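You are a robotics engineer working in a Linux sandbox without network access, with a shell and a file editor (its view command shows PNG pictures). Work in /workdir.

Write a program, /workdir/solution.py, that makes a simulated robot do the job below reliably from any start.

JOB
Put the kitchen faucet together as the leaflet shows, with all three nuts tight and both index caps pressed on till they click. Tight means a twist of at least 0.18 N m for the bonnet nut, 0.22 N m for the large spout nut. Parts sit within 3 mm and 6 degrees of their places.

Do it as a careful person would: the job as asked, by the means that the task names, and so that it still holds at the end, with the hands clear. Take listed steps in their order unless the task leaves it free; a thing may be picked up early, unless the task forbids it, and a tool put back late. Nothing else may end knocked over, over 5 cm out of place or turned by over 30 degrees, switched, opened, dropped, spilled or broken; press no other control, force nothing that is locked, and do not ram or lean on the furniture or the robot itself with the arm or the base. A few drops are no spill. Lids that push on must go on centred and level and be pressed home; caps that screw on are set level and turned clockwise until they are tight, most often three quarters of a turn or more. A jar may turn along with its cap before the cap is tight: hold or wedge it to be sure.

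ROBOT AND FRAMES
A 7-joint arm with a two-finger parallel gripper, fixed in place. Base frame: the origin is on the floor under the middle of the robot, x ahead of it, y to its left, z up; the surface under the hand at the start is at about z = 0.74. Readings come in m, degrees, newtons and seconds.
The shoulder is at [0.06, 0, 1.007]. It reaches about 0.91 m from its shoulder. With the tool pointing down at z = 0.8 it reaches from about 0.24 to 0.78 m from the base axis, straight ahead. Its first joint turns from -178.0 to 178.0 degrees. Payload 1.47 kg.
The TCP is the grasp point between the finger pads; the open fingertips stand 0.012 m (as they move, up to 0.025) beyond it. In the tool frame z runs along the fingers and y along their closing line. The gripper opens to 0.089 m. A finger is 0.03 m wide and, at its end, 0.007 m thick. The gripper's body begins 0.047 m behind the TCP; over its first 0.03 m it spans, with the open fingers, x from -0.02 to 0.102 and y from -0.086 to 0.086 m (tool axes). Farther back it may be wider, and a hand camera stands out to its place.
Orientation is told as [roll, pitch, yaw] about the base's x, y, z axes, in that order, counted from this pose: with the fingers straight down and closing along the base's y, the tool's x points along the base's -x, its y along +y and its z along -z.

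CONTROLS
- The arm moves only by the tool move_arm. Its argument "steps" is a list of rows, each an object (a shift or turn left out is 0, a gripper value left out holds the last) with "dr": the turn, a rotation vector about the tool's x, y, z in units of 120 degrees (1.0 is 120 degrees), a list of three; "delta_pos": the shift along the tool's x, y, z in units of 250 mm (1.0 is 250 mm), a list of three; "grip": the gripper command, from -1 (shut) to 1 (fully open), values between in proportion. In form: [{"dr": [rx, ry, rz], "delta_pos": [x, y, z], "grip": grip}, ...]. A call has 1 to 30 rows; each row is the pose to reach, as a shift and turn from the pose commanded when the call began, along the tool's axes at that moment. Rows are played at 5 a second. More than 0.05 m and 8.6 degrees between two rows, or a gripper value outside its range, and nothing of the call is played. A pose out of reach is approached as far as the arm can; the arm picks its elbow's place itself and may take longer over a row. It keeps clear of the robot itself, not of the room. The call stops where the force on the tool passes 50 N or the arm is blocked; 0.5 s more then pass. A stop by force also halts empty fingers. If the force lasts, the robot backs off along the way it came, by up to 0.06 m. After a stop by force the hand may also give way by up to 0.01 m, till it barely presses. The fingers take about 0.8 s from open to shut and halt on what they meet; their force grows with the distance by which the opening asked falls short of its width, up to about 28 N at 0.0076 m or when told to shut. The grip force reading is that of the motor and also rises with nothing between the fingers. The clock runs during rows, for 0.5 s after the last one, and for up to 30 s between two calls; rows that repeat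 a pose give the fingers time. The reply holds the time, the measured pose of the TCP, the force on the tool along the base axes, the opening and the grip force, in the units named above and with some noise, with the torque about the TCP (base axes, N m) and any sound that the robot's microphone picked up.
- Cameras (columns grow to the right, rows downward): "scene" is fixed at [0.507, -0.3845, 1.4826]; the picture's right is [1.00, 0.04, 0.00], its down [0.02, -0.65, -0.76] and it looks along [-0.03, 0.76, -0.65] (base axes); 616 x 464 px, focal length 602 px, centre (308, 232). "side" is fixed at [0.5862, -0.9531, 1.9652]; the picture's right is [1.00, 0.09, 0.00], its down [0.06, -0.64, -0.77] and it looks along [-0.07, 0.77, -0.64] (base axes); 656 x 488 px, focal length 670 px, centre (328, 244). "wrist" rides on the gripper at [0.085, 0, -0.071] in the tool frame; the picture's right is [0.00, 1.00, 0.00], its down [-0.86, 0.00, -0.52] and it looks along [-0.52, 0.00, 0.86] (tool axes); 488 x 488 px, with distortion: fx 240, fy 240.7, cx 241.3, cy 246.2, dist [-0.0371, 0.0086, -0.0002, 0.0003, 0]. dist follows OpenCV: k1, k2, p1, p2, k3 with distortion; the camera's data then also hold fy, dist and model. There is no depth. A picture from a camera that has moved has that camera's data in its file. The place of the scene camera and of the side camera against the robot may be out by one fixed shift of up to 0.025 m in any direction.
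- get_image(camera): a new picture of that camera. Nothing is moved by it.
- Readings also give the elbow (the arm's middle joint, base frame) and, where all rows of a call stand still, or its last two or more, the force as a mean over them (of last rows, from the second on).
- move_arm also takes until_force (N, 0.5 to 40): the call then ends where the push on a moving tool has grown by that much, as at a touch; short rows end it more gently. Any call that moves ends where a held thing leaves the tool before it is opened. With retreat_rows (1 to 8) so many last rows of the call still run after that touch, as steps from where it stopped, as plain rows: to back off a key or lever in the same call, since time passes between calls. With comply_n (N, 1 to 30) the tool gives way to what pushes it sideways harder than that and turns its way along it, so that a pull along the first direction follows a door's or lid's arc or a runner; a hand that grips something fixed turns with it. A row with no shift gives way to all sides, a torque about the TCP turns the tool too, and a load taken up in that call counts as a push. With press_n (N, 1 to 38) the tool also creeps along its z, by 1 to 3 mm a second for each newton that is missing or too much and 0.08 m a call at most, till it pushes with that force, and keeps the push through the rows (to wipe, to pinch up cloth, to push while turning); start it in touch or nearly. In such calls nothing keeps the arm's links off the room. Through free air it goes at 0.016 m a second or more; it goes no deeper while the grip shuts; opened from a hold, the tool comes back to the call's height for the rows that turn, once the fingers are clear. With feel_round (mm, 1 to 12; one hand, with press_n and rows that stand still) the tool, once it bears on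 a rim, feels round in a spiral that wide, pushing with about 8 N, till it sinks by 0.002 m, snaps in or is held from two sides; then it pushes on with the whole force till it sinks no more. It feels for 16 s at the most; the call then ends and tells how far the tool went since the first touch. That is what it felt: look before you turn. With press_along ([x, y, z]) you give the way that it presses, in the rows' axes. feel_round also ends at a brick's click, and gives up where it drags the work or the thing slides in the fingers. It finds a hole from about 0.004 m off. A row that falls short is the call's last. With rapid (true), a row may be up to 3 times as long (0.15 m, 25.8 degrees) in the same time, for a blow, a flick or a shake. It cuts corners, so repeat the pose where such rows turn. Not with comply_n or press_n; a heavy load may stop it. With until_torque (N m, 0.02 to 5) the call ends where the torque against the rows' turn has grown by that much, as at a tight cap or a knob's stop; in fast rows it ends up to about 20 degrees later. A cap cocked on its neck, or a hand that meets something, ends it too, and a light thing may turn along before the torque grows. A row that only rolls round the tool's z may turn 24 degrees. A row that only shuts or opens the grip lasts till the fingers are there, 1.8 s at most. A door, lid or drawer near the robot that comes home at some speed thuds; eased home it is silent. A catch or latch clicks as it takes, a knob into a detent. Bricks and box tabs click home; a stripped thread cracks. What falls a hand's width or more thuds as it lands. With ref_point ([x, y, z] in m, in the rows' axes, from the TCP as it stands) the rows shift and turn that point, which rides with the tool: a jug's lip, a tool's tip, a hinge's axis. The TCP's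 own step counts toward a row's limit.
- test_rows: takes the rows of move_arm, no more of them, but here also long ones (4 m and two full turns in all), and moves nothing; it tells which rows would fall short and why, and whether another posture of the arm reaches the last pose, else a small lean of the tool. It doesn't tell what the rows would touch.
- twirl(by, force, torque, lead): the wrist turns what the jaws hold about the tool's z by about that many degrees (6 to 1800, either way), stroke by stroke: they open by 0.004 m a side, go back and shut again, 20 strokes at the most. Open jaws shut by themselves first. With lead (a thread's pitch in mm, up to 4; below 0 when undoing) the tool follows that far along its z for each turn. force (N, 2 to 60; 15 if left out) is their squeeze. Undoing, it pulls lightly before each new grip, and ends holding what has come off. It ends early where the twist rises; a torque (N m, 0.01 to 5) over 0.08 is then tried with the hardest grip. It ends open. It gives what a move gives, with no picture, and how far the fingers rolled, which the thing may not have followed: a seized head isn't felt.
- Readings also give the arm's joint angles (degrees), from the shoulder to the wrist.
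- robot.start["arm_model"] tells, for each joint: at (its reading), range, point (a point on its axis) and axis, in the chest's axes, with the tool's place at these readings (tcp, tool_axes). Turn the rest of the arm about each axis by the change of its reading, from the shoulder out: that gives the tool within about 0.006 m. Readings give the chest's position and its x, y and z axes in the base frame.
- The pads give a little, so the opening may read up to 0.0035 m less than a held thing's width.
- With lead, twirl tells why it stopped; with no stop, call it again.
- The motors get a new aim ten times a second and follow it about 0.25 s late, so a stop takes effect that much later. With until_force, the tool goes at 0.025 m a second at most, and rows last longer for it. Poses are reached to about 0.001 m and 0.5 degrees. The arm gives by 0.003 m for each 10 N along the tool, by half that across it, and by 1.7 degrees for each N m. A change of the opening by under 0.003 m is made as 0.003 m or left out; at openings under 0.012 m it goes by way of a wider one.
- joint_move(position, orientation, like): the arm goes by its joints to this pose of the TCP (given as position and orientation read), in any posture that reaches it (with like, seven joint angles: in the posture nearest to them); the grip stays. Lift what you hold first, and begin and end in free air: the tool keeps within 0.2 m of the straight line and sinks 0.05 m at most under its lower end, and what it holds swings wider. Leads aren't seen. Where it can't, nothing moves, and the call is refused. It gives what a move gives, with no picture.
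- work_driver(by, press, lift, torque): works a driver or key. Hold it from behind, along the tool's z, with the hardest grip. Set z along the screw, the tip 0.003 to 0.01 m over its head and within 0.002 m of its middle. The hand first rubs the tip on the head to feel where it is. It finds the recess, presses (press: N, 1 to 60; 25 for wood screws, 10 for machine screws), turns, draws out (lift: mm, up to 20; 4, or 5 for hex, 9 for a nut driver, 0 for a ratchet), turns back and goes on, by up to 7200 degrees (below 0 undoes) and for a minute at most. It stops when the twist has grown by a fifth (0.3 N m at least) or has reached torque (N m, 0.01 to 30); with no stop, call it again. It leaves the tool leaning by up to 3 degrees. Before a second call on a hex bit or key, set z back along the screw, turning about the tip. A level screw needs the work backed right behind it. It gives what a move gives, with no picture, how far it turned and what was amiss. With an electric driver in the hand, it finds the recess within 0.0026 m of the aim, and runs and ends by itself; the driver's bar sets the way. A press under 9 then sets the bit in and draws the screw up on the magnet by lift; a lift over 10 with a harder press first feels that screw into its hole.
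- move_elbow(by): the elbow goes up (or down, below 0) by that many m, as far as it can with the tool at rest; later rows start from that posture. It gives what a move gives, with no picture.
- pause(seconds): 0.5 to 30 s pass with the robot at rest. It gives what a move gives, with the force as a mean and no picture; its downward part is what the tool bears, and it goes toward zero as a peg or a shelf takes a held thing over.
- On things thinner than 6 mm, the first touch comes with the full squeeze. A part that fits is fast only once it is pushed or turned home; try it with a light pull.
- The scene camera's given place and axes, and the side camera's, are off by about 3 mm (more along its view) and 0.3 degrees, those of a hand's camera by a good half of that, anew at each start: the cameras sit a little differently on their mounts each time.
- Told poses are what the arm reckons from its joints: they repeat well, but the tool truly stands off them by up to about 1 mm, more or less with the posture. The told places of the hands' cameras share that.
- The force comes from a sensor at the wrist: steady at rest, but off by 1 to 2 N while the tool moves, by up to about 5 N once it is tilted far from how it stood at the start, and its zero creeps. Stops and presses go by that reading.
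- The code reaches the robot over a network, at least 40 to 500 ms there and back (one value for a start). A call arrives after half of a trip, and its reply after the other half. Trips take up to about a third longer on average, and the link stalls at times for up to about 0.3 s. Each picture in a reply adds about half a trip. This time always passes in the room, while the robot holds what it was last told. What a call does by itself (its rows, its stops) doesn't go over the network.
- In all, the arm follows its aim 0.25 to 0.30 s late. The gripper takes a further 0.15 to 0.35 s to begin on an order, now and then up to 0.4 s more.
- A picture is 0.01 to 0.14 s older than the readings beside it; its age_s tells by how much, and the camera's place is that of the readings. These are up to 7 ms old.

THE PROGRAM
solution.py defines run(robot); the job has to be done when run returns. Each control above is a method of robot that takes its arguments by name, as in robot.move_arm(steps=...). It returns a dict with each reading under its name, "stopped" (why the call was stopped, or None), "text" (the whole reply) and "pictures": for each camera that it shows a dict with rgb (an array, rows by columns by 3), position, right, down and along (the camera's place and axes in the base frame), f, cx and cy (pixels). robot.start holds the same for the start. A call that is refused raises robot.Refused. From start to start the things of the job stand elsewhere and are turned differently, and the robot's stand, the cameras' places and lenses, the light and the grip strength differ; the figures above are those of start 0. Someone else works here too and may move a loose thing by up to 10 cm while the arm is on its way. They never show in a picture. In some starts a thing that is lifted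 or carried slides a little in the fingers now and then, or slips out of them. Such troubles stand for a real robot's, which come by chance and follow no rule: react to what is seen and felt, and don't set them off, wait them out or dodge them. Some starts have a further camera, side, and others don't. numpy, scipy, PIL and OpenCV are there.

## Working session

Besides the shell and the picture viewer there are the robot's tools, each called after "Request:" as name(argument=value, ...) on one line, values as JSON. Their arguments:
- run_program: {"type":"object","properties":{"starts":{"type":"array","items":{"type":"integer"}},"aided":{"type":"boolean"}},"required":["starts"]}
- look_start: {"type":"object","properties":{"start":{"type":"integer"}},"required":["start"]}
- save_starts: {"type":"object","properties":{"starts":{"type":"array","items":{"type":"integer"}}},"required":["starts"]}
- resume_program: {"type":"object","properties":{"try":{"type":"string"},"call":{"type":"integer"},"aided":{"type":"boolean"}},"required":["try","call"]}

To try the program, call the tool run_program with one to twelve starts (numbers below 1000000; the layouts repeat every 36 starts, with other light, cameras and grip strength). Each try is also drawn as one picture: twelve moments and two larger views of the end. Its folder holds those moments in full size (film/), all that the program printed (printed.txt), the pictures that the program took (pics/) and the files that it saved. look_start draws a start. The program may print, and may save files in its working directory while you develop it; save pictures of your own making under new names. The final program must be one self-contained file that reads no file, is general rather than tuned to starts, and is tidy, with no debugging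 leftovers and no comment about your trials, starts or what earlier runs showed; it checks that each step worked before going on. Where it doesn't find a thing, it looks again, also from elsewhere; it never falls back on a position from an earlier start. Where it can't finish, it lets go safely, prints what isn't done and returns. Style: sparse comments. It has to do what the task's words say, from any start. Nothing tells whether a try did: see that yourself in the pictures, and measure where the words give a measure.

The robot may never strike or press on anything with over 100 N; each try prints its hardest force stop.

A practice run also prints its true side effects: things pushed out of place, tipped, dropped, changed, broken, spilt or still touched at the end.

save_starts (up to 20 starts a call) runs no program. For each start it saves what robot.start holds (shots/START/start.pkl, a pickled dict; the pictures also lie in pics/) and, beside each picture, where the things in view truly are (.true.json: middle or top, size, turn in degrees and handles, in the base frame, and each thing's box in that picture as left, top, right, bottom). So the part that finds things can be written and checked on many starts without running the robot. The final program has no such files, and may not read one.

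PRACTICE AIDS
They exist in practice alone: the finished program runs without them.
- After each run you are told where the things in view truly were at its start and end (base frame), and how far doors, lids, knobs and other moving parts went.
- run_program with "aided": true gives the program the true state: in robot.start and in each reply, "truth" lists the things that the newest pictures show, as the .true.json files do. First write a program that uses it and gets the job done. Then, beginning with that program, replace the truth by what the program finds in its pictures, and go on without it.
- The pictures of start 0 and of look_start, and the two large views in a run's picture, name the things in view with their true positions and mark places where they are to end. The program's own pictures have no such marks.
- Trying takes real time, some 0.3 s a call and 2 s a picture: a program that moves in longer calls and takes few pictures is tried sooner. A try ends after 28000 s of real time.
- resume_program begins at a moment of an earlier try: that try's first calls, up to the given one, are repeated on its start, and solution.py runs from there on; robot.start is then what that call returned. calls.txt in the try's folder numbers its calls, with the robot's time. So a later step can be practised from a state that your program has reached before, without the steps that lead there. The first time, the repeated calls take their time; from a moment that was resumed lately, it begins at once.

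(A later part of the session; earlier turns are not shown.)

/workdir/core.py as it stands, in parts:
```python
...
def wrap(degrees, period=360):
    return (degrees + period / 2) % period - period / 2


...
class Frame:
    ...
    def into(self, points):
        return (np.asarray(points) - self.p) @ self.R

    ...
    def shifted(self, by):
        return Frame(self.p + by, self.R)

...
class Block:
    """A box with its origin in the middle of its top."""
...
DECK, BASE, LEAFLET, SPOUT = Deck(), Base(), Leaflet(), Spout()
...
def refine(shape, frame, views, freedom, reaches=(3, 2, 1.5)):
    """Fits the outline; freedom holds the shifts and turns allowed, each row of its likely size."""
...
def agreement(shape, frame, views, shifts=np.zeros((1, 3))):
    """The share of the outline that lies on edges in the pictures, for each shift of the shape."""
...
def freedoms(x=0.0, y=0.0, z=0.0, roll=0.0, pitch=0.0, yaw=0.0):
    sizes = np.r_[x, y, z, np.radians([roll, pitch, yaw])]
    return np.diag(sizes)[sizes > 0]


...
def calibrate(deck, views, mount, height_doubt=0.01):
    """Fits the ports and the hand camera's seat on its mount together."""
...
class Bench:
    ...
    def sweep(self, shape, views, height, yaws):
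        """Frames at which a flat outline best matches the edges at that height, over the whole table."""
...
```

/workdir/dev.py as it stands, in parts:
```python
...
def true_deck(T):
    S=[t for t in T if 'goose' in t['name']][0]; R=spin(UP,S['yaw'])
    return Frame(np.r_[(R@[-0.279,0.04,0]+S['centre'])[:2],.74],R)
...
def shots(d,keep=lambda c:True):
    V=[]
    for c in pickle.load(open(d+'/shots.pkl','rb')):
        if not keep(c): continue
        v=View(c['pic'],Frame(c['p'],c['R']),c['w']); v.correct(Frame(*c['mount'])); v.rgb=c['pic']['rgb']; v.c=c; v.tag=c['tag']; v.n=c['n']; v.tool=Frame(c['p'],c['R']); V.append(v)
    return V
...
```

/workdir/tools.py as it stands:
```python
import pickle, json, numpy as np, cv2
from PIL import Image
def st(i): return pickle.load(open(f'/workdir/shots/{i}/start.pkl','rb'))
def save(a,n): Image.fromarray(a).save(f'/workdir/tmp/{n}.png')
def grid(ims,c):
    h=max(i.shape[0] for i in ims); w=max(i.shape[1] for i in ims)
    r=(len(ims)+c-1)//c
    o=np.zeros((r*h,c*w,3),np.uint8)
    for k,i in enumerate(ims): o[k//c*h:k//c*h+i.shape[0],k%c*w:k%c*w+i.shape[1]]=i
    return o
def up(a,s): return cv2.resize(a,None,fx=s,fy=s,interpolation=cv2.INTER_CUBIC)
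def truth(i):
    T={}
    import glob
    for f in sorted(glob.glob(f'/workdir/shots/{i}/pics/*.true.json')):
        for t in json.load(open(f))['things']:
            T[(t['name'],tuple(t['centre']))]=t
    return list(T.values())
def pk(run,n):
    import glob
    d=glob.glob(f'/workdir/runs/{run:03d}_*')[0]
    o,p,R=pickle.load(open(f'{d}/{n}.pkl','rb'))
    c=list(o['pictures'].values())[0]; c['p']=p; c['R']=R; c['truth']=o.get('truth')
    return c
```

View /workdir/tmp/a.png

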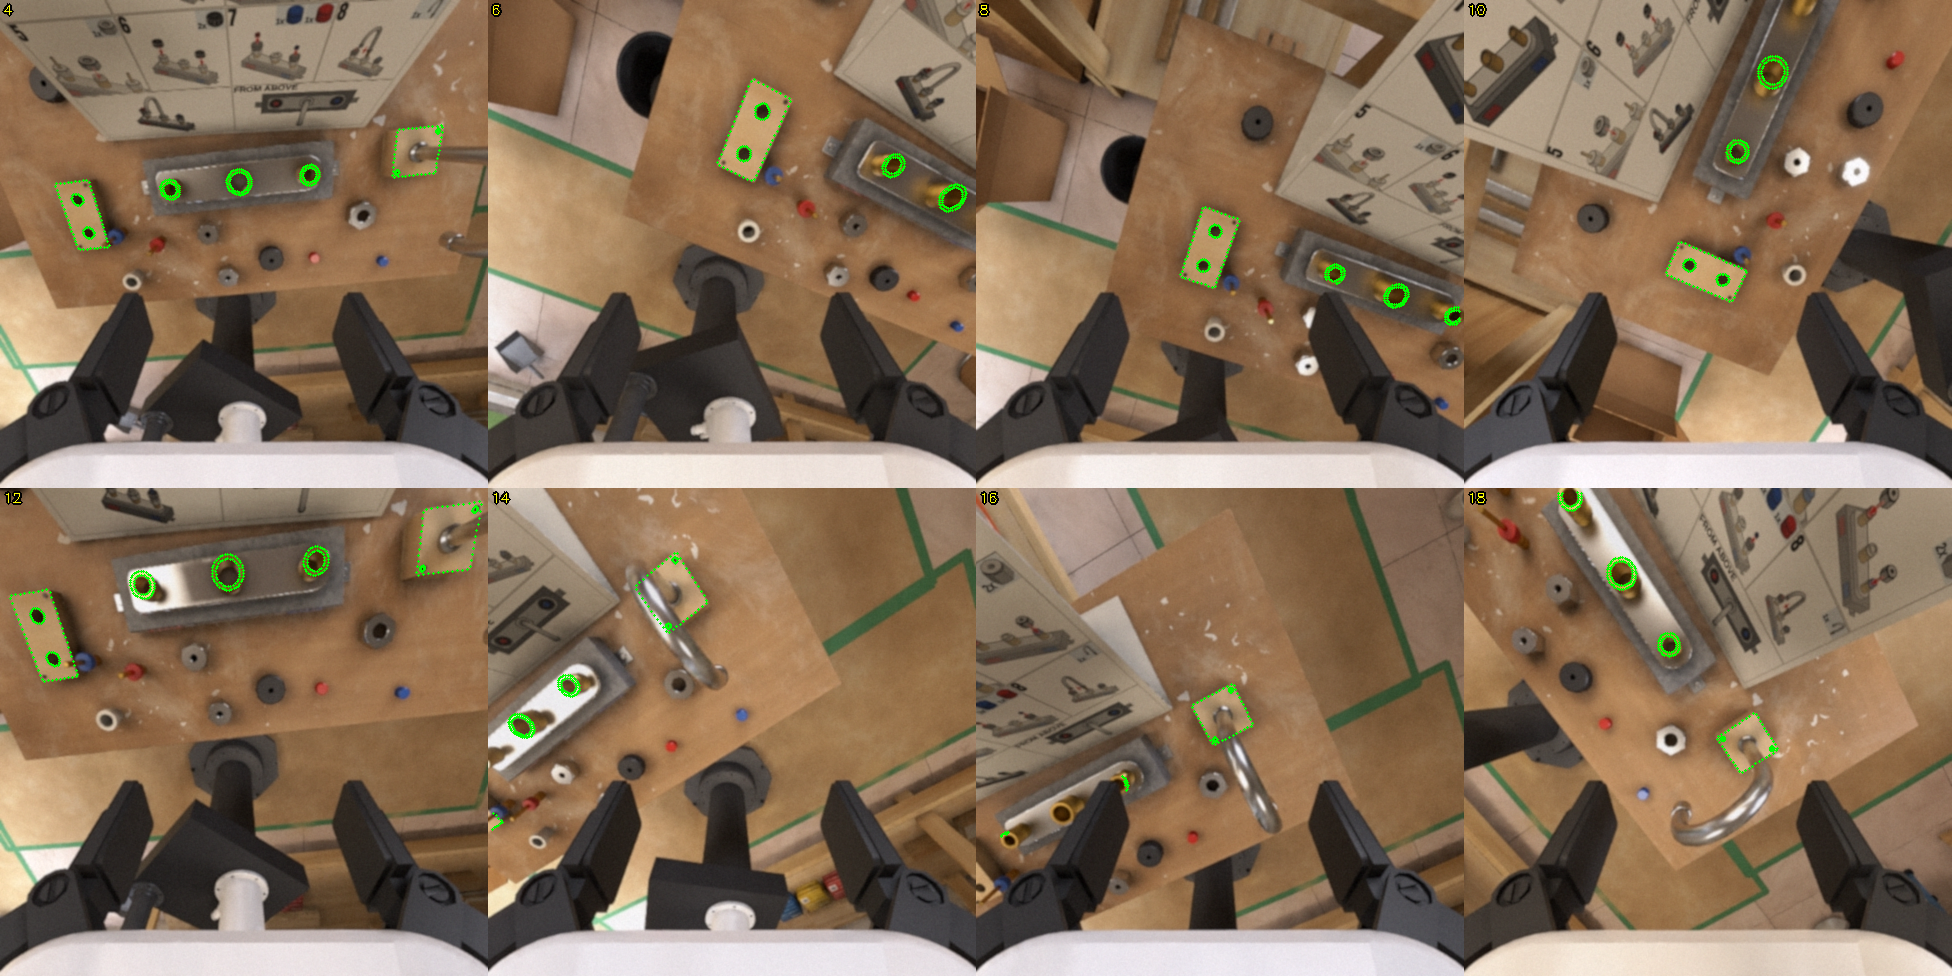

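```bash
cd /workdir && sed -n 60,122p src/f_bench.py; grep -n "class Leaflet" -A32 src/b_shapes.py; grep -n "class Block" -A30 src/b_shapes.py; grep -n "LEAFLET" src/*.py
```

```text
    def cells(self, height):
        x, y = np.meshgrid(*self.ticks)
        return self.deck.out(np.stack([x, y, np.full_like(x, height - DECK.height)], -1))

    def solids(self, without=()):
        things = [(shape, frame) for shape, frame in self.fixtures.items()]
        things += [(part.shape, part.frame) for part in self.parts if part not in without and part.frame]
        return [solid for shape, frame in things for solid in shape.solids(frame)]

    def tall_solids(self):
        return self.solids([part for part in self.parts if part.loose])

    def tints(self, pixels):
        """How well pixels match each colour of part, with the table as the white balance."""
        log = np.log(pixels + 8)
        red = log[..., 0] - log[..., 1] - self.wood_tint[0] + 0.28
        yellow = log[..., 1] - log[..., 2] - self.wood_tint[1] + 0.36
        light = log[..., 1] - self.wood[1]
        plain = np.clip((0.46 - np.abs(red + yellow)) / 0.15, 0, 1) * (np.abs(red - yellow) < 0.25)
        return {'red': np.clip((red - yellow - 0.2) / 0.2, 0, 1), 'blue': np.clip((-red - yellow - 0.08) / 0.18, 0, 1),
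                'metal': plain, 'white': plain * np.clip(1 + (light + 0.3) / 0.5, 0, 1),
                'black': np.maximum(plain, light < -1.1) * np.clip(-light / 0.3, 0, 1)}

    def unhidden(self, view, point=None, part=None):
        """The view without the pixels in which something large may hide the table, or anything a part near a point."""
        view, solids = copy.copy(view), self.tall_solids()
        if point is not None:
            sight = np.linspace(point, view.camera.p, 30)
            solids = [solid for solid in self.solids([part]) if solid.distance(sight).argmin()]
        view.clear = view.clear.copy()
        for solid in solids:
            view.hide(solid.rims(0.002))
        return view

    def shows(self, part, views):
        """Whether enough of a part is in sight to judge it."""
        return any(view.sees(part.frame.out(part.shape.rims[:, :3])).mean() > 0.45 for view in views)

    def sweep(self, shape, views, height, yaws):
        """Frames at which a flat outline best matches the edges at that height, over the whole table."""
        cells, field, seen = self.cells(height), 0, 0
        for view in views:
            pixels = view.pixels(cells).astype('f4')
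            image = cv2.remap(view.image, pixels[..., 0], pixels[..., 1], cv2.INTER_LINEAR)
            slant = ((cv2.Sobel(image, -1, 1, 0) + 1j * cv2.Sobel(image, -1, 0, 1)) ** 2).sum(-1) / 64
            mask = cv2.erode(view.at(self.unhidden(view).clear, pixels), np.ones((3, 3)))
            field, seen = field + mask * slant / (np.abs(slant) + 150), seen + mask
        field = field / np.maximum(seen, 2)
        layers = [cv2.GaussianBlur(layer.astype('f4'), (0, 0), 0.8) for layer in (field.real, field.imag)]
        edges, found = shape.outline(UP), []
        half = int(np.linalg.norm(edges[:, :2], axis=1).max() / self.CELL) + 2
        for yaw in yaws:
            turn = spin(UP, yaw)
            columns, rows = np.rint(edges[:, :3] @ turn.T / self.CELL + half).astype(int).T[:2]
            kernel = np.zeros((2 * half + 1, 2 * half + 1), complex)
            kernel[rows, columns] = -np.exp(2j * np.radians(heading(edges[:, 3:] @ turn.T)))
            score = sum(cv2.filter2D(layer, -1, weights.astype('f4'), borderType=cv2.BORDER_CONSTANT)
                        for layer, weights in zip(layers, (kernel.real, kernel.imag)))
            cell = np.unravel_index(score.argmax(), score.shape)
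            found.append((score[cell], Frame(cells[cell], self.deck.R @ turn)))
        return [frame for _, frame in sorted(found, key=lambda pair: -pair[0])[:4]]

129:class Leaflet:
130-    """The leaning card: origin on the table in the middle of its lower edge."""
131-    half_width, length, slope = 0.21, 0.318, 57.0
132-
133-    def outline(self, eye):
134-        top = spin([1, 0, 0], self.slope) @ [0, self.length, 0]
135-        side = np.array([self.half_width, 0, 0])
136-        return np.concatenate([line(-side, side, 0.012), line(top - side, top + side, 0.012),
137-                               line(side, top + side, 0.008), line(-side, top - side, 0.008)])
138-
139-    def solids(self, frame):
140-        sheet = frame @ Frame([0, 0, 0], spin([1, 0, 0], self.slope))
141-        return [Solid(sheet @ Frame([0, self.length / 2, 0]), self.half_width, self.length / 2, 0.003),
142-                Solid(frame @ Frame([0, 0.095, 0]), self.half_width, 0.095, 0.002)]
143-
144-
145-class Spout:
146-    """The gooseneck: origin under its flange, z up the riser, nozzle toward -y."""
147-    name, tube, bend, riser, foot, flange = 'spout', 0.0099, 0.055, 0.1175, 0.034, 0.015
148-
149-    def __init__(self):
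150-        arc = np.linspace(0, np.pi, 85)[1:]
151-        self.spine = np.r_[np.outer(np.linspace(0.008, self.riser, 57), UP),
152-                           np.c_[0 * arc, self.bend * (np.cos(arc) - 1), self.riser + self.bend * np.sin(arc)],
153-                           np.c_[np.zeros(16), np.full(16, -2 * self.bend), self.riser - 0.002 * np.arange(1, 17)]]
154-
155-    def outline(self, eye):
156-        steps = np.gradient(self.spine, axis=0)
157-        out = unit(np.cross(steps, self.spine - eye)) * self.tube
158-        rim = circle(self.flange, 0.003)
159-        return np.r_[np.c_[self.spine + out, steps], np.c_[self.spine - out, steps], rim[rim[:, :2] @ eye[:2] > -0.0005]]
160-
161-    def solids(self, frame):
91:class Block:
92-    """A box with its origin in the middle of its top."""
93-
94-    def __init__(self, length, width, height, holes=()):
95-        self.half, self.holes = np.array([length, width, height]) / 2, holes
96-
97-    def outline(self, eye):
98-        corners = np.array([[1, 1, 0], [-1, 1, 0], [-1, -1, 0], [1, -1, 0]]) * self.half
99-        edges = [line(a, b, 0.007) for a, b in zip(corners, np.roll(corners, 1, 0))]
100-        return np.concatenate(edges + [circle(r, 0) + [x, y, 0, 0, 0, 0] for x, y, r in self.holes])
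101-
102-    def solids(self, frame):
103-        return [Solid(frame @ Frame(-UP * self.half[2]), *self.half)]
104-
105-
106-class Deck:
107-    """The faucet's base: origin on top of the middle port, x toward COLD, y toward the back."""
108-    ports = {'hot': (-0.1016, 0.0141, 0.010), 'middle': (0.0, 0.018, 0.0139), 'cold': (0.1016, 0.0141, 0.010)}
109-    height = 0.078
110-
111-    def outline(self, eye):
112-        return np.concatenate([circle(r, 0) + [x, 0, 0, 0, 0, 0] for x, *radii in self.ports.values() for r in radii])
113-
114-    def solids(self, frame):
115-        base = [Solid(frame @ Frame([0, 0, -0.0605]), 0.15, 0.045, 0.0175),
116-                Solid(frame @ Frame([0, 0, -0.037]), 0.13, 0.028, 0.009),
117-                Solid(frame @ Frame([0, 0, -0.076]), 0.172, 0.011, 0.003)]
118-        return base + [Solid(frame @ Frame([x, 0, -0.02]), r, 0.02) for x, r, _ in self.ports.values()]
119-
120-
121-class Base(Deck):
src/b_shapes.py:180:DECK, BASE, LEAFLET, SPOUT = Deck(), Base(), Leaflet(), Spout()
src/f_bench.py:126:        footprint = Block(2 * LEAFLET.half_width, 0.185, 0)
src/f_bench.py:127:        guesses = {LEAFLET: lambda: [frame @ Frame([0, -0.0925, 0]) for frame in self.sweep(footprint, views, 0, range(-24, 25))],
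```

```bash
cd /workdir && cat src/c_vision.py
```

```text
# ---------------------------------------------------------------- pictures

class View:
    def __init__(self, picture, tool=None, width=OPEN):
        self.told = Frame(picture['position'], Rotation.from_matrix(
            np.c_[picture['right'], picture['down'], picture['along']]).as_matrix())
        self.camera = self.told
        self.focal = np.array([picture['f'], picture.get('fy', picture['f'])])
        self.centre = np.array([picture['cx'], picture['cy']])
        self.lens = picture.get('dist', np.zeros(5))
        self.image = cv2.GaussianBlur(picture['rgb'].astype('f4'), (0, 0), 0.7)
        self.slope = np.stack([cv2.Sobel(self.image, -1, 1, 0), cv2.Sobel(self.image, -1, 0, 1)], -1) / 8
        self.clear = np.zeros(self.image.shape[:2], np.uint8)
        self.clear[4:-4, 4:-4] = 1
        if tool is not None:
            self.hide_hand(tool, width)

    def hide_hand(self, tool, width):
        self.clear[404:] = 0
        sections = [(0.0155, 0.008, 0), (0.0155, 0.014, 0.016), (0.019, 0.028, 0.045), (0.019, 0.048, 0.08)]
        for side in (1, -1):
            corners = np.array([[x * half, side * (width / 2 + y), tip_reach(width) - back]
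                                for half, thick, back in sections for x in (1, -1) for y in (-0.0008, thick)])
            self.hide(tool.out(corners))

    def hide(self, points):
        points = points[self.camera.into(points)[:, 2] > 0.01]
        if len(points) > 2:
            cv2.fillConvexPoly(self.clear, cv2.convexHull(self.pixels(points).clip(-3000, 3000).astype('i4')), 0)

    def correct(self, mount):
        self.camera = self.told @ mount

    def pixels(self, points):
        q = self.camera.into(points)
        depth = np.maximum(q[..., 2], 1e-3)
        x, y = q[..., 0] / depth, q[..., 1] / depth
        r = np.minimum(x * x + y * y, 3.0)
        k1, k2, p1, p2, k3 = self.lens
        gain = 1 + r * (k1 + r * (k2 + r * k3))
        return np.stack([x * gain + 2 * p1 * x * y + p2 * (r + 2 * x * x),
                         y * gain + p1 * (r + 2 * y * y) + 2 * p2 * x * y], -1) * self.focal + self.centre

    def at(self, layer, pixels):
        columns = np.rint(pixels[..., 0]).clip(0, layer.shape[1] - 1).astype(int)
        rows = np.rint(pixels[..., 1]).clip(0, layer.shape[0] - 1).astype(int)
        return layer[rows, columns]

    def sees(self, points):
        return self.at(self.clear, self.pixels(points)) > 0

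    def edges(self, shape, frame):
        """The shape's visible edge points: own coordinates, pixels, normals and lengths in the picture."""
        edges = shape.outline(frame.into(self.camera.p))
        edges = edges[self.sees(frame.out(edges[:, :3]))]
        pixels = self.pixels(frame.out(edges[:, :3]))
        steps = (self.pixels(frame.out(edges[:, :3] + edges[:, 3:] / 10)) - pixels) * 10
        lengths = np.linalg.norm(steps, axis=1) + 1e-9
        return edges[:, :3], pixels, steps[:, ::-1] * [1, -1] / lengths[:, None], lengths

    def edginess(self, pixels, normals):
        slope = self.at(self.slope, pixels)
        across = slope[..., 0] * normals[:, :1] + slope[..., 1] * normals[:, 1:]
        along = slope[..., 1] * normals[:, :1] - slope[..., 0] * normals[:, 1:]
        return np.tanh(np.maximum(np.linalg.norm(across, axis=-1) - np.linalg.norm(along, axis=-1), 0) / 15)

    def snap(self, pixels, normals, reach):
        """Where the nearest strong edge crosses each normal, and how much to trust it."""
        offsets = np.arange(-reach - 0.5, reach + 0.6, 0.25)
        grid = (pixels[:, None] + normals[:, None] * offsets[:, None]).astype('f4')
        profile = cv2.remap(self.image, grid[..., 0], grid[..., 1], cv2.INTER_LINEAR)
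        change, offsets = np.linalg.norm(profile[:, 4:] - profile[:, :-4], axis=2), offsets[2:-2]
        best = (np.sqrt(change) * np.exp(-0.3 * (offsets / reach) ** 2)).argmax(1)
        peak = change[np.arange(len(best)), best]
        mass = np.maximum(change - 0.7 * peak[:, None], 0) * (np.abs(offsets - offsets[best, None]) < 1.3)
        found = pixels + normals * ((mass @ offsets) / (mass.sum(1) + 1e-9))[:, None]
        return found, np.clip((peak - 5) / 20, 0, 1)


def nudged(frame, step):
    return Frame(frame.p + step[:3], Rotation.from_rotvec(step[3:]).as_matrix() @ frame.R)


def edge_misfit(shape, frame, views, reach):
    """Matches the outline to the pictures; the result gives the misses for any nearby frame."""
    matches = []
    for view in views:
        points, pixels, normals, lengths = view.edges(shape, frame)
        if len(points):
            found, trust = view.snap(pixels, normals, reach)
            matches.append((view, points, found, normals * (trust * np.sqrt(np.minimum(lengths / 2, 1)))[:, None]))
    return lambda trial: np.concatenate([[]] + [((view.pixels(trial.out(points)) - found) * normals).sum(1)
                                                for view, points, found, normals in matches])


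def refine(shape, frame, views, freedom, reaches=(3, 2, 1.5)):
    """Fits the outline; freedom holds the shifts and turns allowed, each row of its likely size."""
    freedom, total = np.array(freedom), np.zeros(len(freedom))
    start = frame
    for reach in reaches:
        misfit = edge_misfit(shape, frame, views, reach)
        misses = misfit(frame)
        slopes = np.array([misfit(nudged(frame, row / 100)) - misses for row in freedom]).T * 100
        step = np.zeros(len(freedom))
        for _ in range(4):
            weights = 1 / (1 + ((misses + slopes @ step) / (0.3 * reach)) ** 2)
            normal = slopes.T @ (slopes * weights[:, None]) + np.eye(len(freedom))
            step = -np.linalg.solve(normal, slopes.T @ (misses * weights) + total)
        total += step
        frame = nudged(start, total @ freedom)
    return frame


def agreement(shape, frame, views, shifts=np.zeros((1, 3))):
    """The share of the outline that lies on edges in the pictures, for each shift of the shape."""
    found, whole = np.zeros(len(shifts)), 1e-9
    for view in views:
        points, pixels, normals, lengths = view.edges(shape, frame)
        if len(points) > 8:
            middle = frame.out(points.mean(0))
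            moves = view.pixels(middle + shifts) - view.pixels(middle)
            found += view.edginess(pixels + moves[:, None], normals) @ lengths
            whole += lengths.sum()
    return found / whole


def support(shape, frame, views):
    """The length of the edges in the pictures that the outline meets exactly, none counted twice."""
    total = 0.0
    for view in views:
        _, pixels, normals, lengths = view.edges(shape, frame)
        if len(pixels):
            found = view.snap(pixels, normals, 3)[0]
            met = lengths * np.exp(-((found - pixels) ** 2).sum(1) / 0.8)
            crowding = np.exp(-((found[:, None] - found) ** 2).sum(2) / 2.25) @ met / 2.66
            total += view.edginess(found, normals) @ (met / np.maximum(crowding, 1))
    return total


def hollowness(shape, frame, views):
    """Above 0 if a blind hole in a part's lower end shows as a dark spot, below 0 if it should and doesn't."""
    total = 0.0
    for view in views:
        facing = unit(frame.p - view.camera.p) @ frame.axis
        hole, rim = (frame.out(ring(share * shape.holes[0], -shape.height / 2, 12)) for share in (0.4, 1.6))
        if facing > 0.25 and view.sees(hole).all():
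            inner, outer = (np.median(view.at(view.image, view.pixels(points)).sum(1)) + 1 for points in (hole, rim))
            total += facing * np.clip((0.82 - inner / outer) / 0.15, -1, 1)
    return total if shape.holes[0] and not shape.holes[1] else 0.0


def grid(half, step):
    ticks = np.arange(-half, half + step / 2, step)
    return np.array([(x, y, 0) for y in ticks for x in ticks])


def search(shape, frames, views, half, step):
    """The best of the frames, each slid about on the level."""
    shifts = grid(half, step)
    scores = np.array([agreement(shape, frame, views, shifts) for frame in frames])
    k, j = np.unravel_index(scores.argmax(), scores.shape)
    return frames[k].shifted(shifts[j])


def freedoms(x=0.0, y=0.0, z=0.0, roll=0.0, pitch=0.0, yaw=0.0):
    sizes = np.r_[x, y, z, np.radians([roll, pitch, yaw])]
    return np.diag(sizes)[sizes > 0]


def slid_part(shape, frame, views, tool, pads):
    """The frame of a held part if it has slid or swung away from the one given, else None."""
    trials = [frame.turned(spin(tool.R[:, 1], swing), pads).shifted(-UP * slide)
              for swing in range(-15, 16, 3) for slide in np.arange(0, 0.016, 0.001)]
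    best = max(trials, key=lambda trial: agreement(shape, trial, views)[0])
    play = np.c_[tool.R.T[:2] * 0.0007, np.zeros((2, 3))]
    before, after = (agreement(shape, refine(shape, trial, views, play, (2, 1.5)), views)[0] for trial in (frame, best))
    return best if after > before + 0.2 else None


def slid_spout(frame, views, tool, pads):
    """The same for the spout, which slides along its riser; its bend is so near the camera that each trial is refined."""
    pivot, riser = tool.R[:, 1], frame.axis
    play = [np.r_[riser * 0.004, 0, 0, 0], np.r_[np.cross(pivot, frame.p - pads), pivot] * 0.02, np.r_[0, 0, 0, riser * 0.05],
            np.r_[np.cross(pivot, riser) * 0.001, 0, 0, 0]]
    fits = [refine(SPOUT, frame.shifted(-riser * slide), views, play, (16, 10, 5, 3, 2)) for slide in np.arange(0, 0.041, 0.008)]
    scores = [agreement(SPOUT, fit, views)[0] - 0.05 * k ** 0.5 for k, fit in enumerate(fits)]
    slide = (frame.p - fits[np.argmax(scores)].p) @ riser
    return frame.shifted(-riser * slide) if max(scores) > 0.42 and slide > 0.006 else None


def brass_triples(view, level):
    """Likely places of three brass ports in a row on a grey base, the best first."""
    log = np.log(cv2.GaussianBlur(view.image, (0, 0), 0.7) + 8)
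    redness, yellowness = log[..., 0] - log[..., 1], log[..., 1] - log[..., 2]
    step = 0.004
    ticks = np.arange(-1, 1, step)
    x, y = np.meshgrid(ticks, ticks)

    def from_above(layer, z):
        pixels = view.pixels(np.stack([x, y, np.full_like(x, z)], -1)).astype('f4')
        return cv2.GaussianBlur(cv2.remap(layer, pixels[..., 0], pixels[..., 1], cv2.INTER_LINEAR), (0, 0), 1.5)

    def sample(layer, points):
        return map_coordinates(layer, np.moveaxis((points[..., ::-1] + 1) / step, -1, 0), order=1)

    brass = from_above(np.clip(yellowness - 2 * np.maximum(redness - 0.3, 0), 0, 1.2), level - 0.015)
    brass -= cv2.GaussianBlur(brass, (0, 0), 7)
    grey = from_above(np.clip(0.6 - np.hypot(redness, yellowness), 0, 1), level - 0.038)
    yaws = np.arange(0, 180, 2)
    along = spin(UP, yaws)[:, None, :2, 0]
    triples = []
    for row, column in np.argwhere((brass == maximum_filter(brass, 7)) & (brass > 0.08)):
        middle = ticks[[column, row]]
        scores = (sample(brass, middle + along * np.c_[[x for x, _, _ in DECK.ports.values()]]).min(1)
                  * sample(grey, middle + along * np.c_[[-0.06, -0.045, 0.045, 0.06]]).mean(1))
        triples.append((scores.max(), Frame(np.r_[middle, level], spin(UP, yaws[scores.argmax()]))))
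    return sorted(triples, key=lambda triple: -triple[0])


def calibrate(deck, views, mount, height_doubt=0.01):
    """Fits the ports and the hand camera's seat on its mount together."""
    sizes = np.r_[0.02, 0.02, height_doubt, 0.1, [0.002] * 3, [0.004] * 3]
    start, step = deck, np.r_[np.zeros(4), mount.p, Rotation.from_matrix(mount.R).as_rotvec()] / sizes

    def apply(step):
        change = step * sizes
        seat = nudged(Frame(np.zeros(3)), change[4:])
        for view in views:
            view.correct(seat)
        return nudged(start, np.r_[change[:3], 0, 0, change[3]]), seat

    for reach in (5, 4, 3, 2, 1.5, 1.5):
        misfit = edge_misfit(DECK, apply(step)[0], views, reach)
        step = least_squares(lambda s: np.r_[misfit(apply(s)[0]), s / 2], step, loss='soft_l1',
                             f_scale=0.25 * reach, max_nfev=8).x
    return apply(step)
```

```bash
cd /workdir && cat > t75.py <<'E'
from dev import *
import sys,glob
for d in sorted(glob.glob(sys.argv[1])):
    try: V=shots(d)[:8]
    except Exception as e: print(d,e); continue
    allT={t['name']:t for v in V for t in v.c.get('truth',[])}
    if not allT: continue
    deck=true_deck(list(allT.values())).shifted([0,0,.078])
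    deck,mount=calibrate(deck,V,Frame(np.zeros(3)))
    B=Bench(deck,V)
    footprint = Block(2 * LEAFLET.half_width, 0.185, 0)
    G=[frame @ Frame([0, -0.0925, 0]) for frame in B.sweep(footprint, V, 0, range(-24, 25))]
    out=[]
    for g in G:
        f=refine(LEAFLET,g,V,freedoms(0.005,0.005,yaw=3),(5,3,2))
        out.append((deck.into(f.p)[:2].round(3).tolist(),round(wrap(f.yaw-deck.yaw)),round(agreement(LEAFLET,f,V)[0],2)))
    L=[t for n,t in allT.items() if 'leaf' in n.lower()]
    print(d,out, [(deck.into(np.array(t.get('middle',t.get('top')))).round(3).tolist(),t.get('turn')) for t in L], round(deck.yaw,1))
E
python t75.py 'runs/033_*'; cat dev.py | head -60
```

```text
import sys; sys.path.insert(0,'/workdir')
from core import *
def true_deck(T):
    S=[t for t in T if 'goose' in t['name']][0]; R=spin(UP,S['yaw'])
    return Frame(np.r_[(R@[-0.279,0.04,0]+S['centre'])[:2],.74],R)
import pickle,glob,time
from tools import save,grid as tile,up
np.set_printoptions(suppress=True,linewidth=200,precision=4)
def load(d):
    D=pickle.load(open(d+'/data.pkl','rb')); V=[]
    for c in D['views']:
        v=View(c,Frame(c['p'],c['R']),c['w']); v.tag=c['tag']; v.rgb=c['rgb']; V.append(v)
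    return Frame(*D['deck']).shifted([0,0,.078]),D['truth'],V
def draw(v,items,centre=None,half=50,s=3):
    im=up(v.rgb,s).copy()
    for sh,fr in items:
        for u in v.edges(sh,fr)[1]: cv2.circle(im,tuple(np.rint((u+.5)*s-.5).astype(int).tolist()),1,(0,255,0),-1)
    if centre is None: return im
    u=((v.pixels(centre))*s).astype(int).clip(0,488*s); h=half*s
    return np.pad(im,((h,h),(h,h),(0,0)))[u[1]:u[1]+2*h,u[0]:u[0]+2*h]
def loadc(d):
    _,T,V=load(d); p,R,mp,mR=pickle.load(open(d+'/cal.pkl','rb'))
    for v in V: v.correct(Frame(mp,mR))
    return Frame(p,R),T,V
NAMES={'hot cartridge':HOT_CARTRIDGE,'cold cartridge':COLD_CARTRIDGE,'spout bushing':BUSHING,'bonnet nut':BONNET_NUT,'large spout nut':LARGE_NUT,'faucet knob':KNOB,'hot index cap':HOT_CAP,'cold index cap':COLD_CAP}
def true_parts(T):
    return [(NAMES[t['name']],Frame(t['centre'],spin(UP,t['yaw'])),t) for t in T if t['name'] in NAMES]
def shots(d,keep=lambda c:True):
    V=[]
    for c in pickle.load(open(d+'/shots.pkl','rb')):
        if not keep(c): continue
        v=View(c['pic'],Frame(c['p'],c['R']),c['w']); v.correct(Frame(*c['mount'])); v.rgb=c['pic']['rgb']; v.c=c; v.tag=c['tag']; v.n=c['n']; v.tool=Frame(c['p'],c['R']); V.append(v)
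    return V
def label(im,t):
    im=im.copy(); cv2.putText(im,t,(3,14),0,.45,(0,0,0),3); cv2.putText(im,t,(3,14),0,.45,(255,255,0),1); return imTraceback (most recent call last):
  File "/workdir/t75.py", line 18, in <module>
    print(d,out, [(deck.into(np.array(t.get('middle',t.get('top')))).round(3).tolist(),t.get('turn')) for t in L], round(deck.yaw,1))
                   ~~~~~~~~~^^^^^^^^^^^^^^^^^^^^^^^^^^^^^^^^^^^^^^^^
  File "/workdir/core.py", line 66, in into
    return (np.asarray(points) - self.p) @ self.R
            ~~~~~~~~~~~~~~~~~~~^~~~~~~~
TypeError: unsupported operand type(s) for -: 'NoneType' and 'float'
```

```bash
cd /workdir && sed -i "s/np.array(t.get('middle',t.get('top')))/np.array(t['centre'])/; s/t.get('turn')/round(t['yaw']-deck.yaw)/" t75.py && python t75.py 'runs/033_*'; python t75.py 'runs/028_*'
```

```text
runs/033_start214 [([0.0, 0.082], 0, np.float64(0.75)), ([-0.0, 0.082], 0, np.float64(0.75)), ([0.0, 0.082], 0, np.float64(0.75)), ([-0.0, 0.082], 0, np.float64(0.75))] [([-0.001, 0.176, 0.055], 0)] -45.0
runs/033_start215 [([0.013, 0.076], 1, np.float64(0.67)), ([0.013, 0.076], 1, np.float64(0.66)), ([0.014, 0.076], 1, np.float64(0.64)), ([0.013, 0.077], 1, np.float64(0.61))] [([0.009, 0.171, 0.054], 1)] -45.1
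runs/033_start216 [([0.02, 0.078], -2, np.float64(0.33)), ([0.024, 0.077], 1, np.float64(0.36)), ([0.022, 0.074], 0, np.float64(0.52)), ([0.022, 0.074], 0, np.float64(0.52))] [([0.025, 0.168, 0.056], 0)] -45.0
runs/033_start217 [([0.055, 0.084], 1, np.float64(0.63)), ([0.055, 0.084], 1, np.float64(0.63)), ([0.055, 0.084], 1, np.float64(0.63)), ([0.056, 0.084], 1, np.float64(0.63))] [([0.055, 0.181, 0.054], 1)] -45.0
runs/033_start218 [([0.019, 0.078], -1, np.float64(0.66)), ([0.019, 0.081], 0, np.float64(0.54)), ([0.019, 0.082], -2, np.float64(0.42)), ([0.018, 0.078], -1, np.float64(0.69))] [([0.019, 0.17, 0.054], -1)] -45.0
runs/033_start219 [([0.029, 0.072], 1, np.float64(0.61)), ([0.029, 0.072], 1, np.float64(0.61)), ([0.029, 0.072], 1, np.float64(0.62)), ([0.029, 0.072], 1, np.float64(0.61))] [([0.03, 0.167, 0.056], 1)] -44.9
runs/033_start220 [([-0.052, 0.069], 2, np.float64(0.58)), ([-0.052, 0.069], 2, np.float64(0.58)), ([-0.052, 0.069], 2, np.float64(0.58)), ([-0.052, 0.069], 2, np.float64(0.58))] [([-0.052, 0.164, 0.054], 2)] -44.9
runs/033_start221 [([-0.002, 0.082], 0, np.float64(0.64)), ([-0.002, 0.082], 0, np.float64(0.64)), ([-0.002, 0.082], 0, np.float64(0.64)), ([-0.002, 0.082], 0, np.float64(0.64))] [([-0.001, 0.176, 0.056], 0)] -45.1
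runs/033_start222 [([-0.025, 0.075], -4, np.float64(0.67)), ([-0.025, 0.075], -4, np.float64(0.67)), ([-0.025, 0.075], -4, np.float64(0.67)), ([-0.025, 0.075], -4, np.float64(0.67))] [([-0.017, 0.171, 0.059], -4)] -44.9
runs/033_start223 [([0.013, 0.074], -3, np.float64(0.62)), ([0.013, 0.074], -3, np.float64(0.61)), ([0.013, 0.074], -3, np.float64(0.61)), ([0.014, 0.074], -3, np.float64(0.62))] [([0.015, 0.171, 0.055], -2)] -45.1
runs/033_start224 [([0.0, 0.083], 0, np.float64(0.61)), ([0.0, 0.083], 0, np.float64(0.6)), ([-0.001, 0.083], 0, np.float64(0.63)), ([0.001, 0.083], 0, np.float64(0.6))] [([-0.001, 0.179, 0.054], 0)] -45.0
runs/033_start225 [([-0.002, 0.073], -3, np.float64(0.49)), ([-0.002, 0.073], -3, np.float64(0.49)), ([-0.002, 0.073], -3, np.float64(0.49)), ([-0.002, 0.072], -3, np.float64(0.48))] [([0.004, 0.166, 0.058], -3)] -44.9
runs/028_start202 [([0.04, 0.073], 2, np.float64(0.73)), ([0.04, 0.073], 2, np.float64(0.73)), ([0.04, 0.073], 2, np.float64(0.73)), ([0.04, 0.073], 2, np.float64(0.73))] [([0.035, 0.168, 0.054], 2)] 0.0
runs/028_start203 [([-0.004, 0.071], -2, np.float64(0.56)), ([-0.004, 0.071], -2, np.float64(0.56)), ([-0.004, 0.071], -2, np.float64(0.56)), ([-0.002, 0.073], -4, np.float64(0.37))] [([0.003, 0.168, 0.053], -3)] -44.9
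runs/028_start204 [([0.039, 0.066], 1, np.float64(0.54)), ([0.038, 0.066], 1, np.float64(0.54)), ([0.039, 0.066], 1, np.float64(0.54)), ([0.039, 0.066], 1, np.float64(0.54))] [([0.036, 0.162, 0.055], 1)] -45.1
runs/028_start205 [([0.032, 0.082], 0, np.float64(0.56)), ([0.032, 0.082], 0, np.float64(0.56)), ([0.032, 0.082], 0, np.float64(0.57)), ([0.031, 0.082], 0, np.float64(0.57))] [([0.029, 0.177, 0.057], 0)] -45.0
runs/028_start206 [([-0.002, 0.081], 0, np.float64(0.7)), ([-0.002, 0.081], 0, np.float64(0.7)), ([-0.002, 0.081], 0, np.float64(0.7)), ([-0.002, 0.081], 0, np.float64(0.7))] [([0.001, 0.175, 0.053], 0)] -44.8
runs/028_start207 [([0.028, 0.075], 3, np.float64(0.68)), ([0.028, 0.075], 3, np.float64(0.68)), ([0.03, 0.079], 4, np.float64(0.49)), ([0.028, 0.075], 3, np.float64(0.68))] [([0.024, 0.17, 0.056], 3)] -45.0
runs/028_start208 [([0.019, 0.077], 4, np.float64(0.71)), ([0.019, 0.077], 4, np.float64(0.71)), ([0.019, 0.077], 4, np.float64(0.71)), ([0.019, 0.077], 4, np.float64(0.71))] [([0.012, 0.17, 0.054], 3)] -45.0
runs/028_start209 [([-0.003, 0.09], 0, np.float64(0.64)), ([-0.003, 0.09], 0, np.float64(0.63)), ([-0.003, 0.09], 0, np.float64(0.64)), ([-0.003, 0.09], 0, np.float64(0.64))] [([-0.002, 0.184, 0.057], 0)] -44.8
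runs/028_start210 [([-0.05, 0.073], 2, np.float64(0.59)), ([-0.05, 0.073], 2, np.float64(0.6)), ([-0.05, 0.073], 2, np.float64(0.6)), ([-0.049, 0.073], 2, np.float64(0.6))] [([-0.052, 0.168, 0.055], 2)] -45.0
runs/028_start211 [([-0.008, 0.075], 2, np.float64(0.67)), ([-0.008, 0.075], 2, np.float64(0.67)), ([-0.008, 0.075], 2, np.float64(0.67)), ([-0.008, 0.075], 2, np.float64(0.67))] [([-0.01, 0.17, 0.054], 2)] -44.9
runs/028_start212 [([0.005, 0.079], 2, np.float64(0.63)), ([0.005, 0.079], 2, np.float64(0.63)), ([0.005, 0.079], 2, np.float64(0.63)), ([0.005, 0.086], 2, np.float64(0.38))] [([0.003, 0.173, 0.067], 2)] -90.1
runs/028_start213 [([-0.032, 0.081], 1, np.float64(0.68)), ([-0.032, 0.081], 1, np.float64(0.68)), ([-0.032, 0.081], 1, np.float64(0.68)), ([-0.032, 0.081], 1, np.float64(0.68))] [([-0.03, 0.178, 0.054], 1)] -44.9
```

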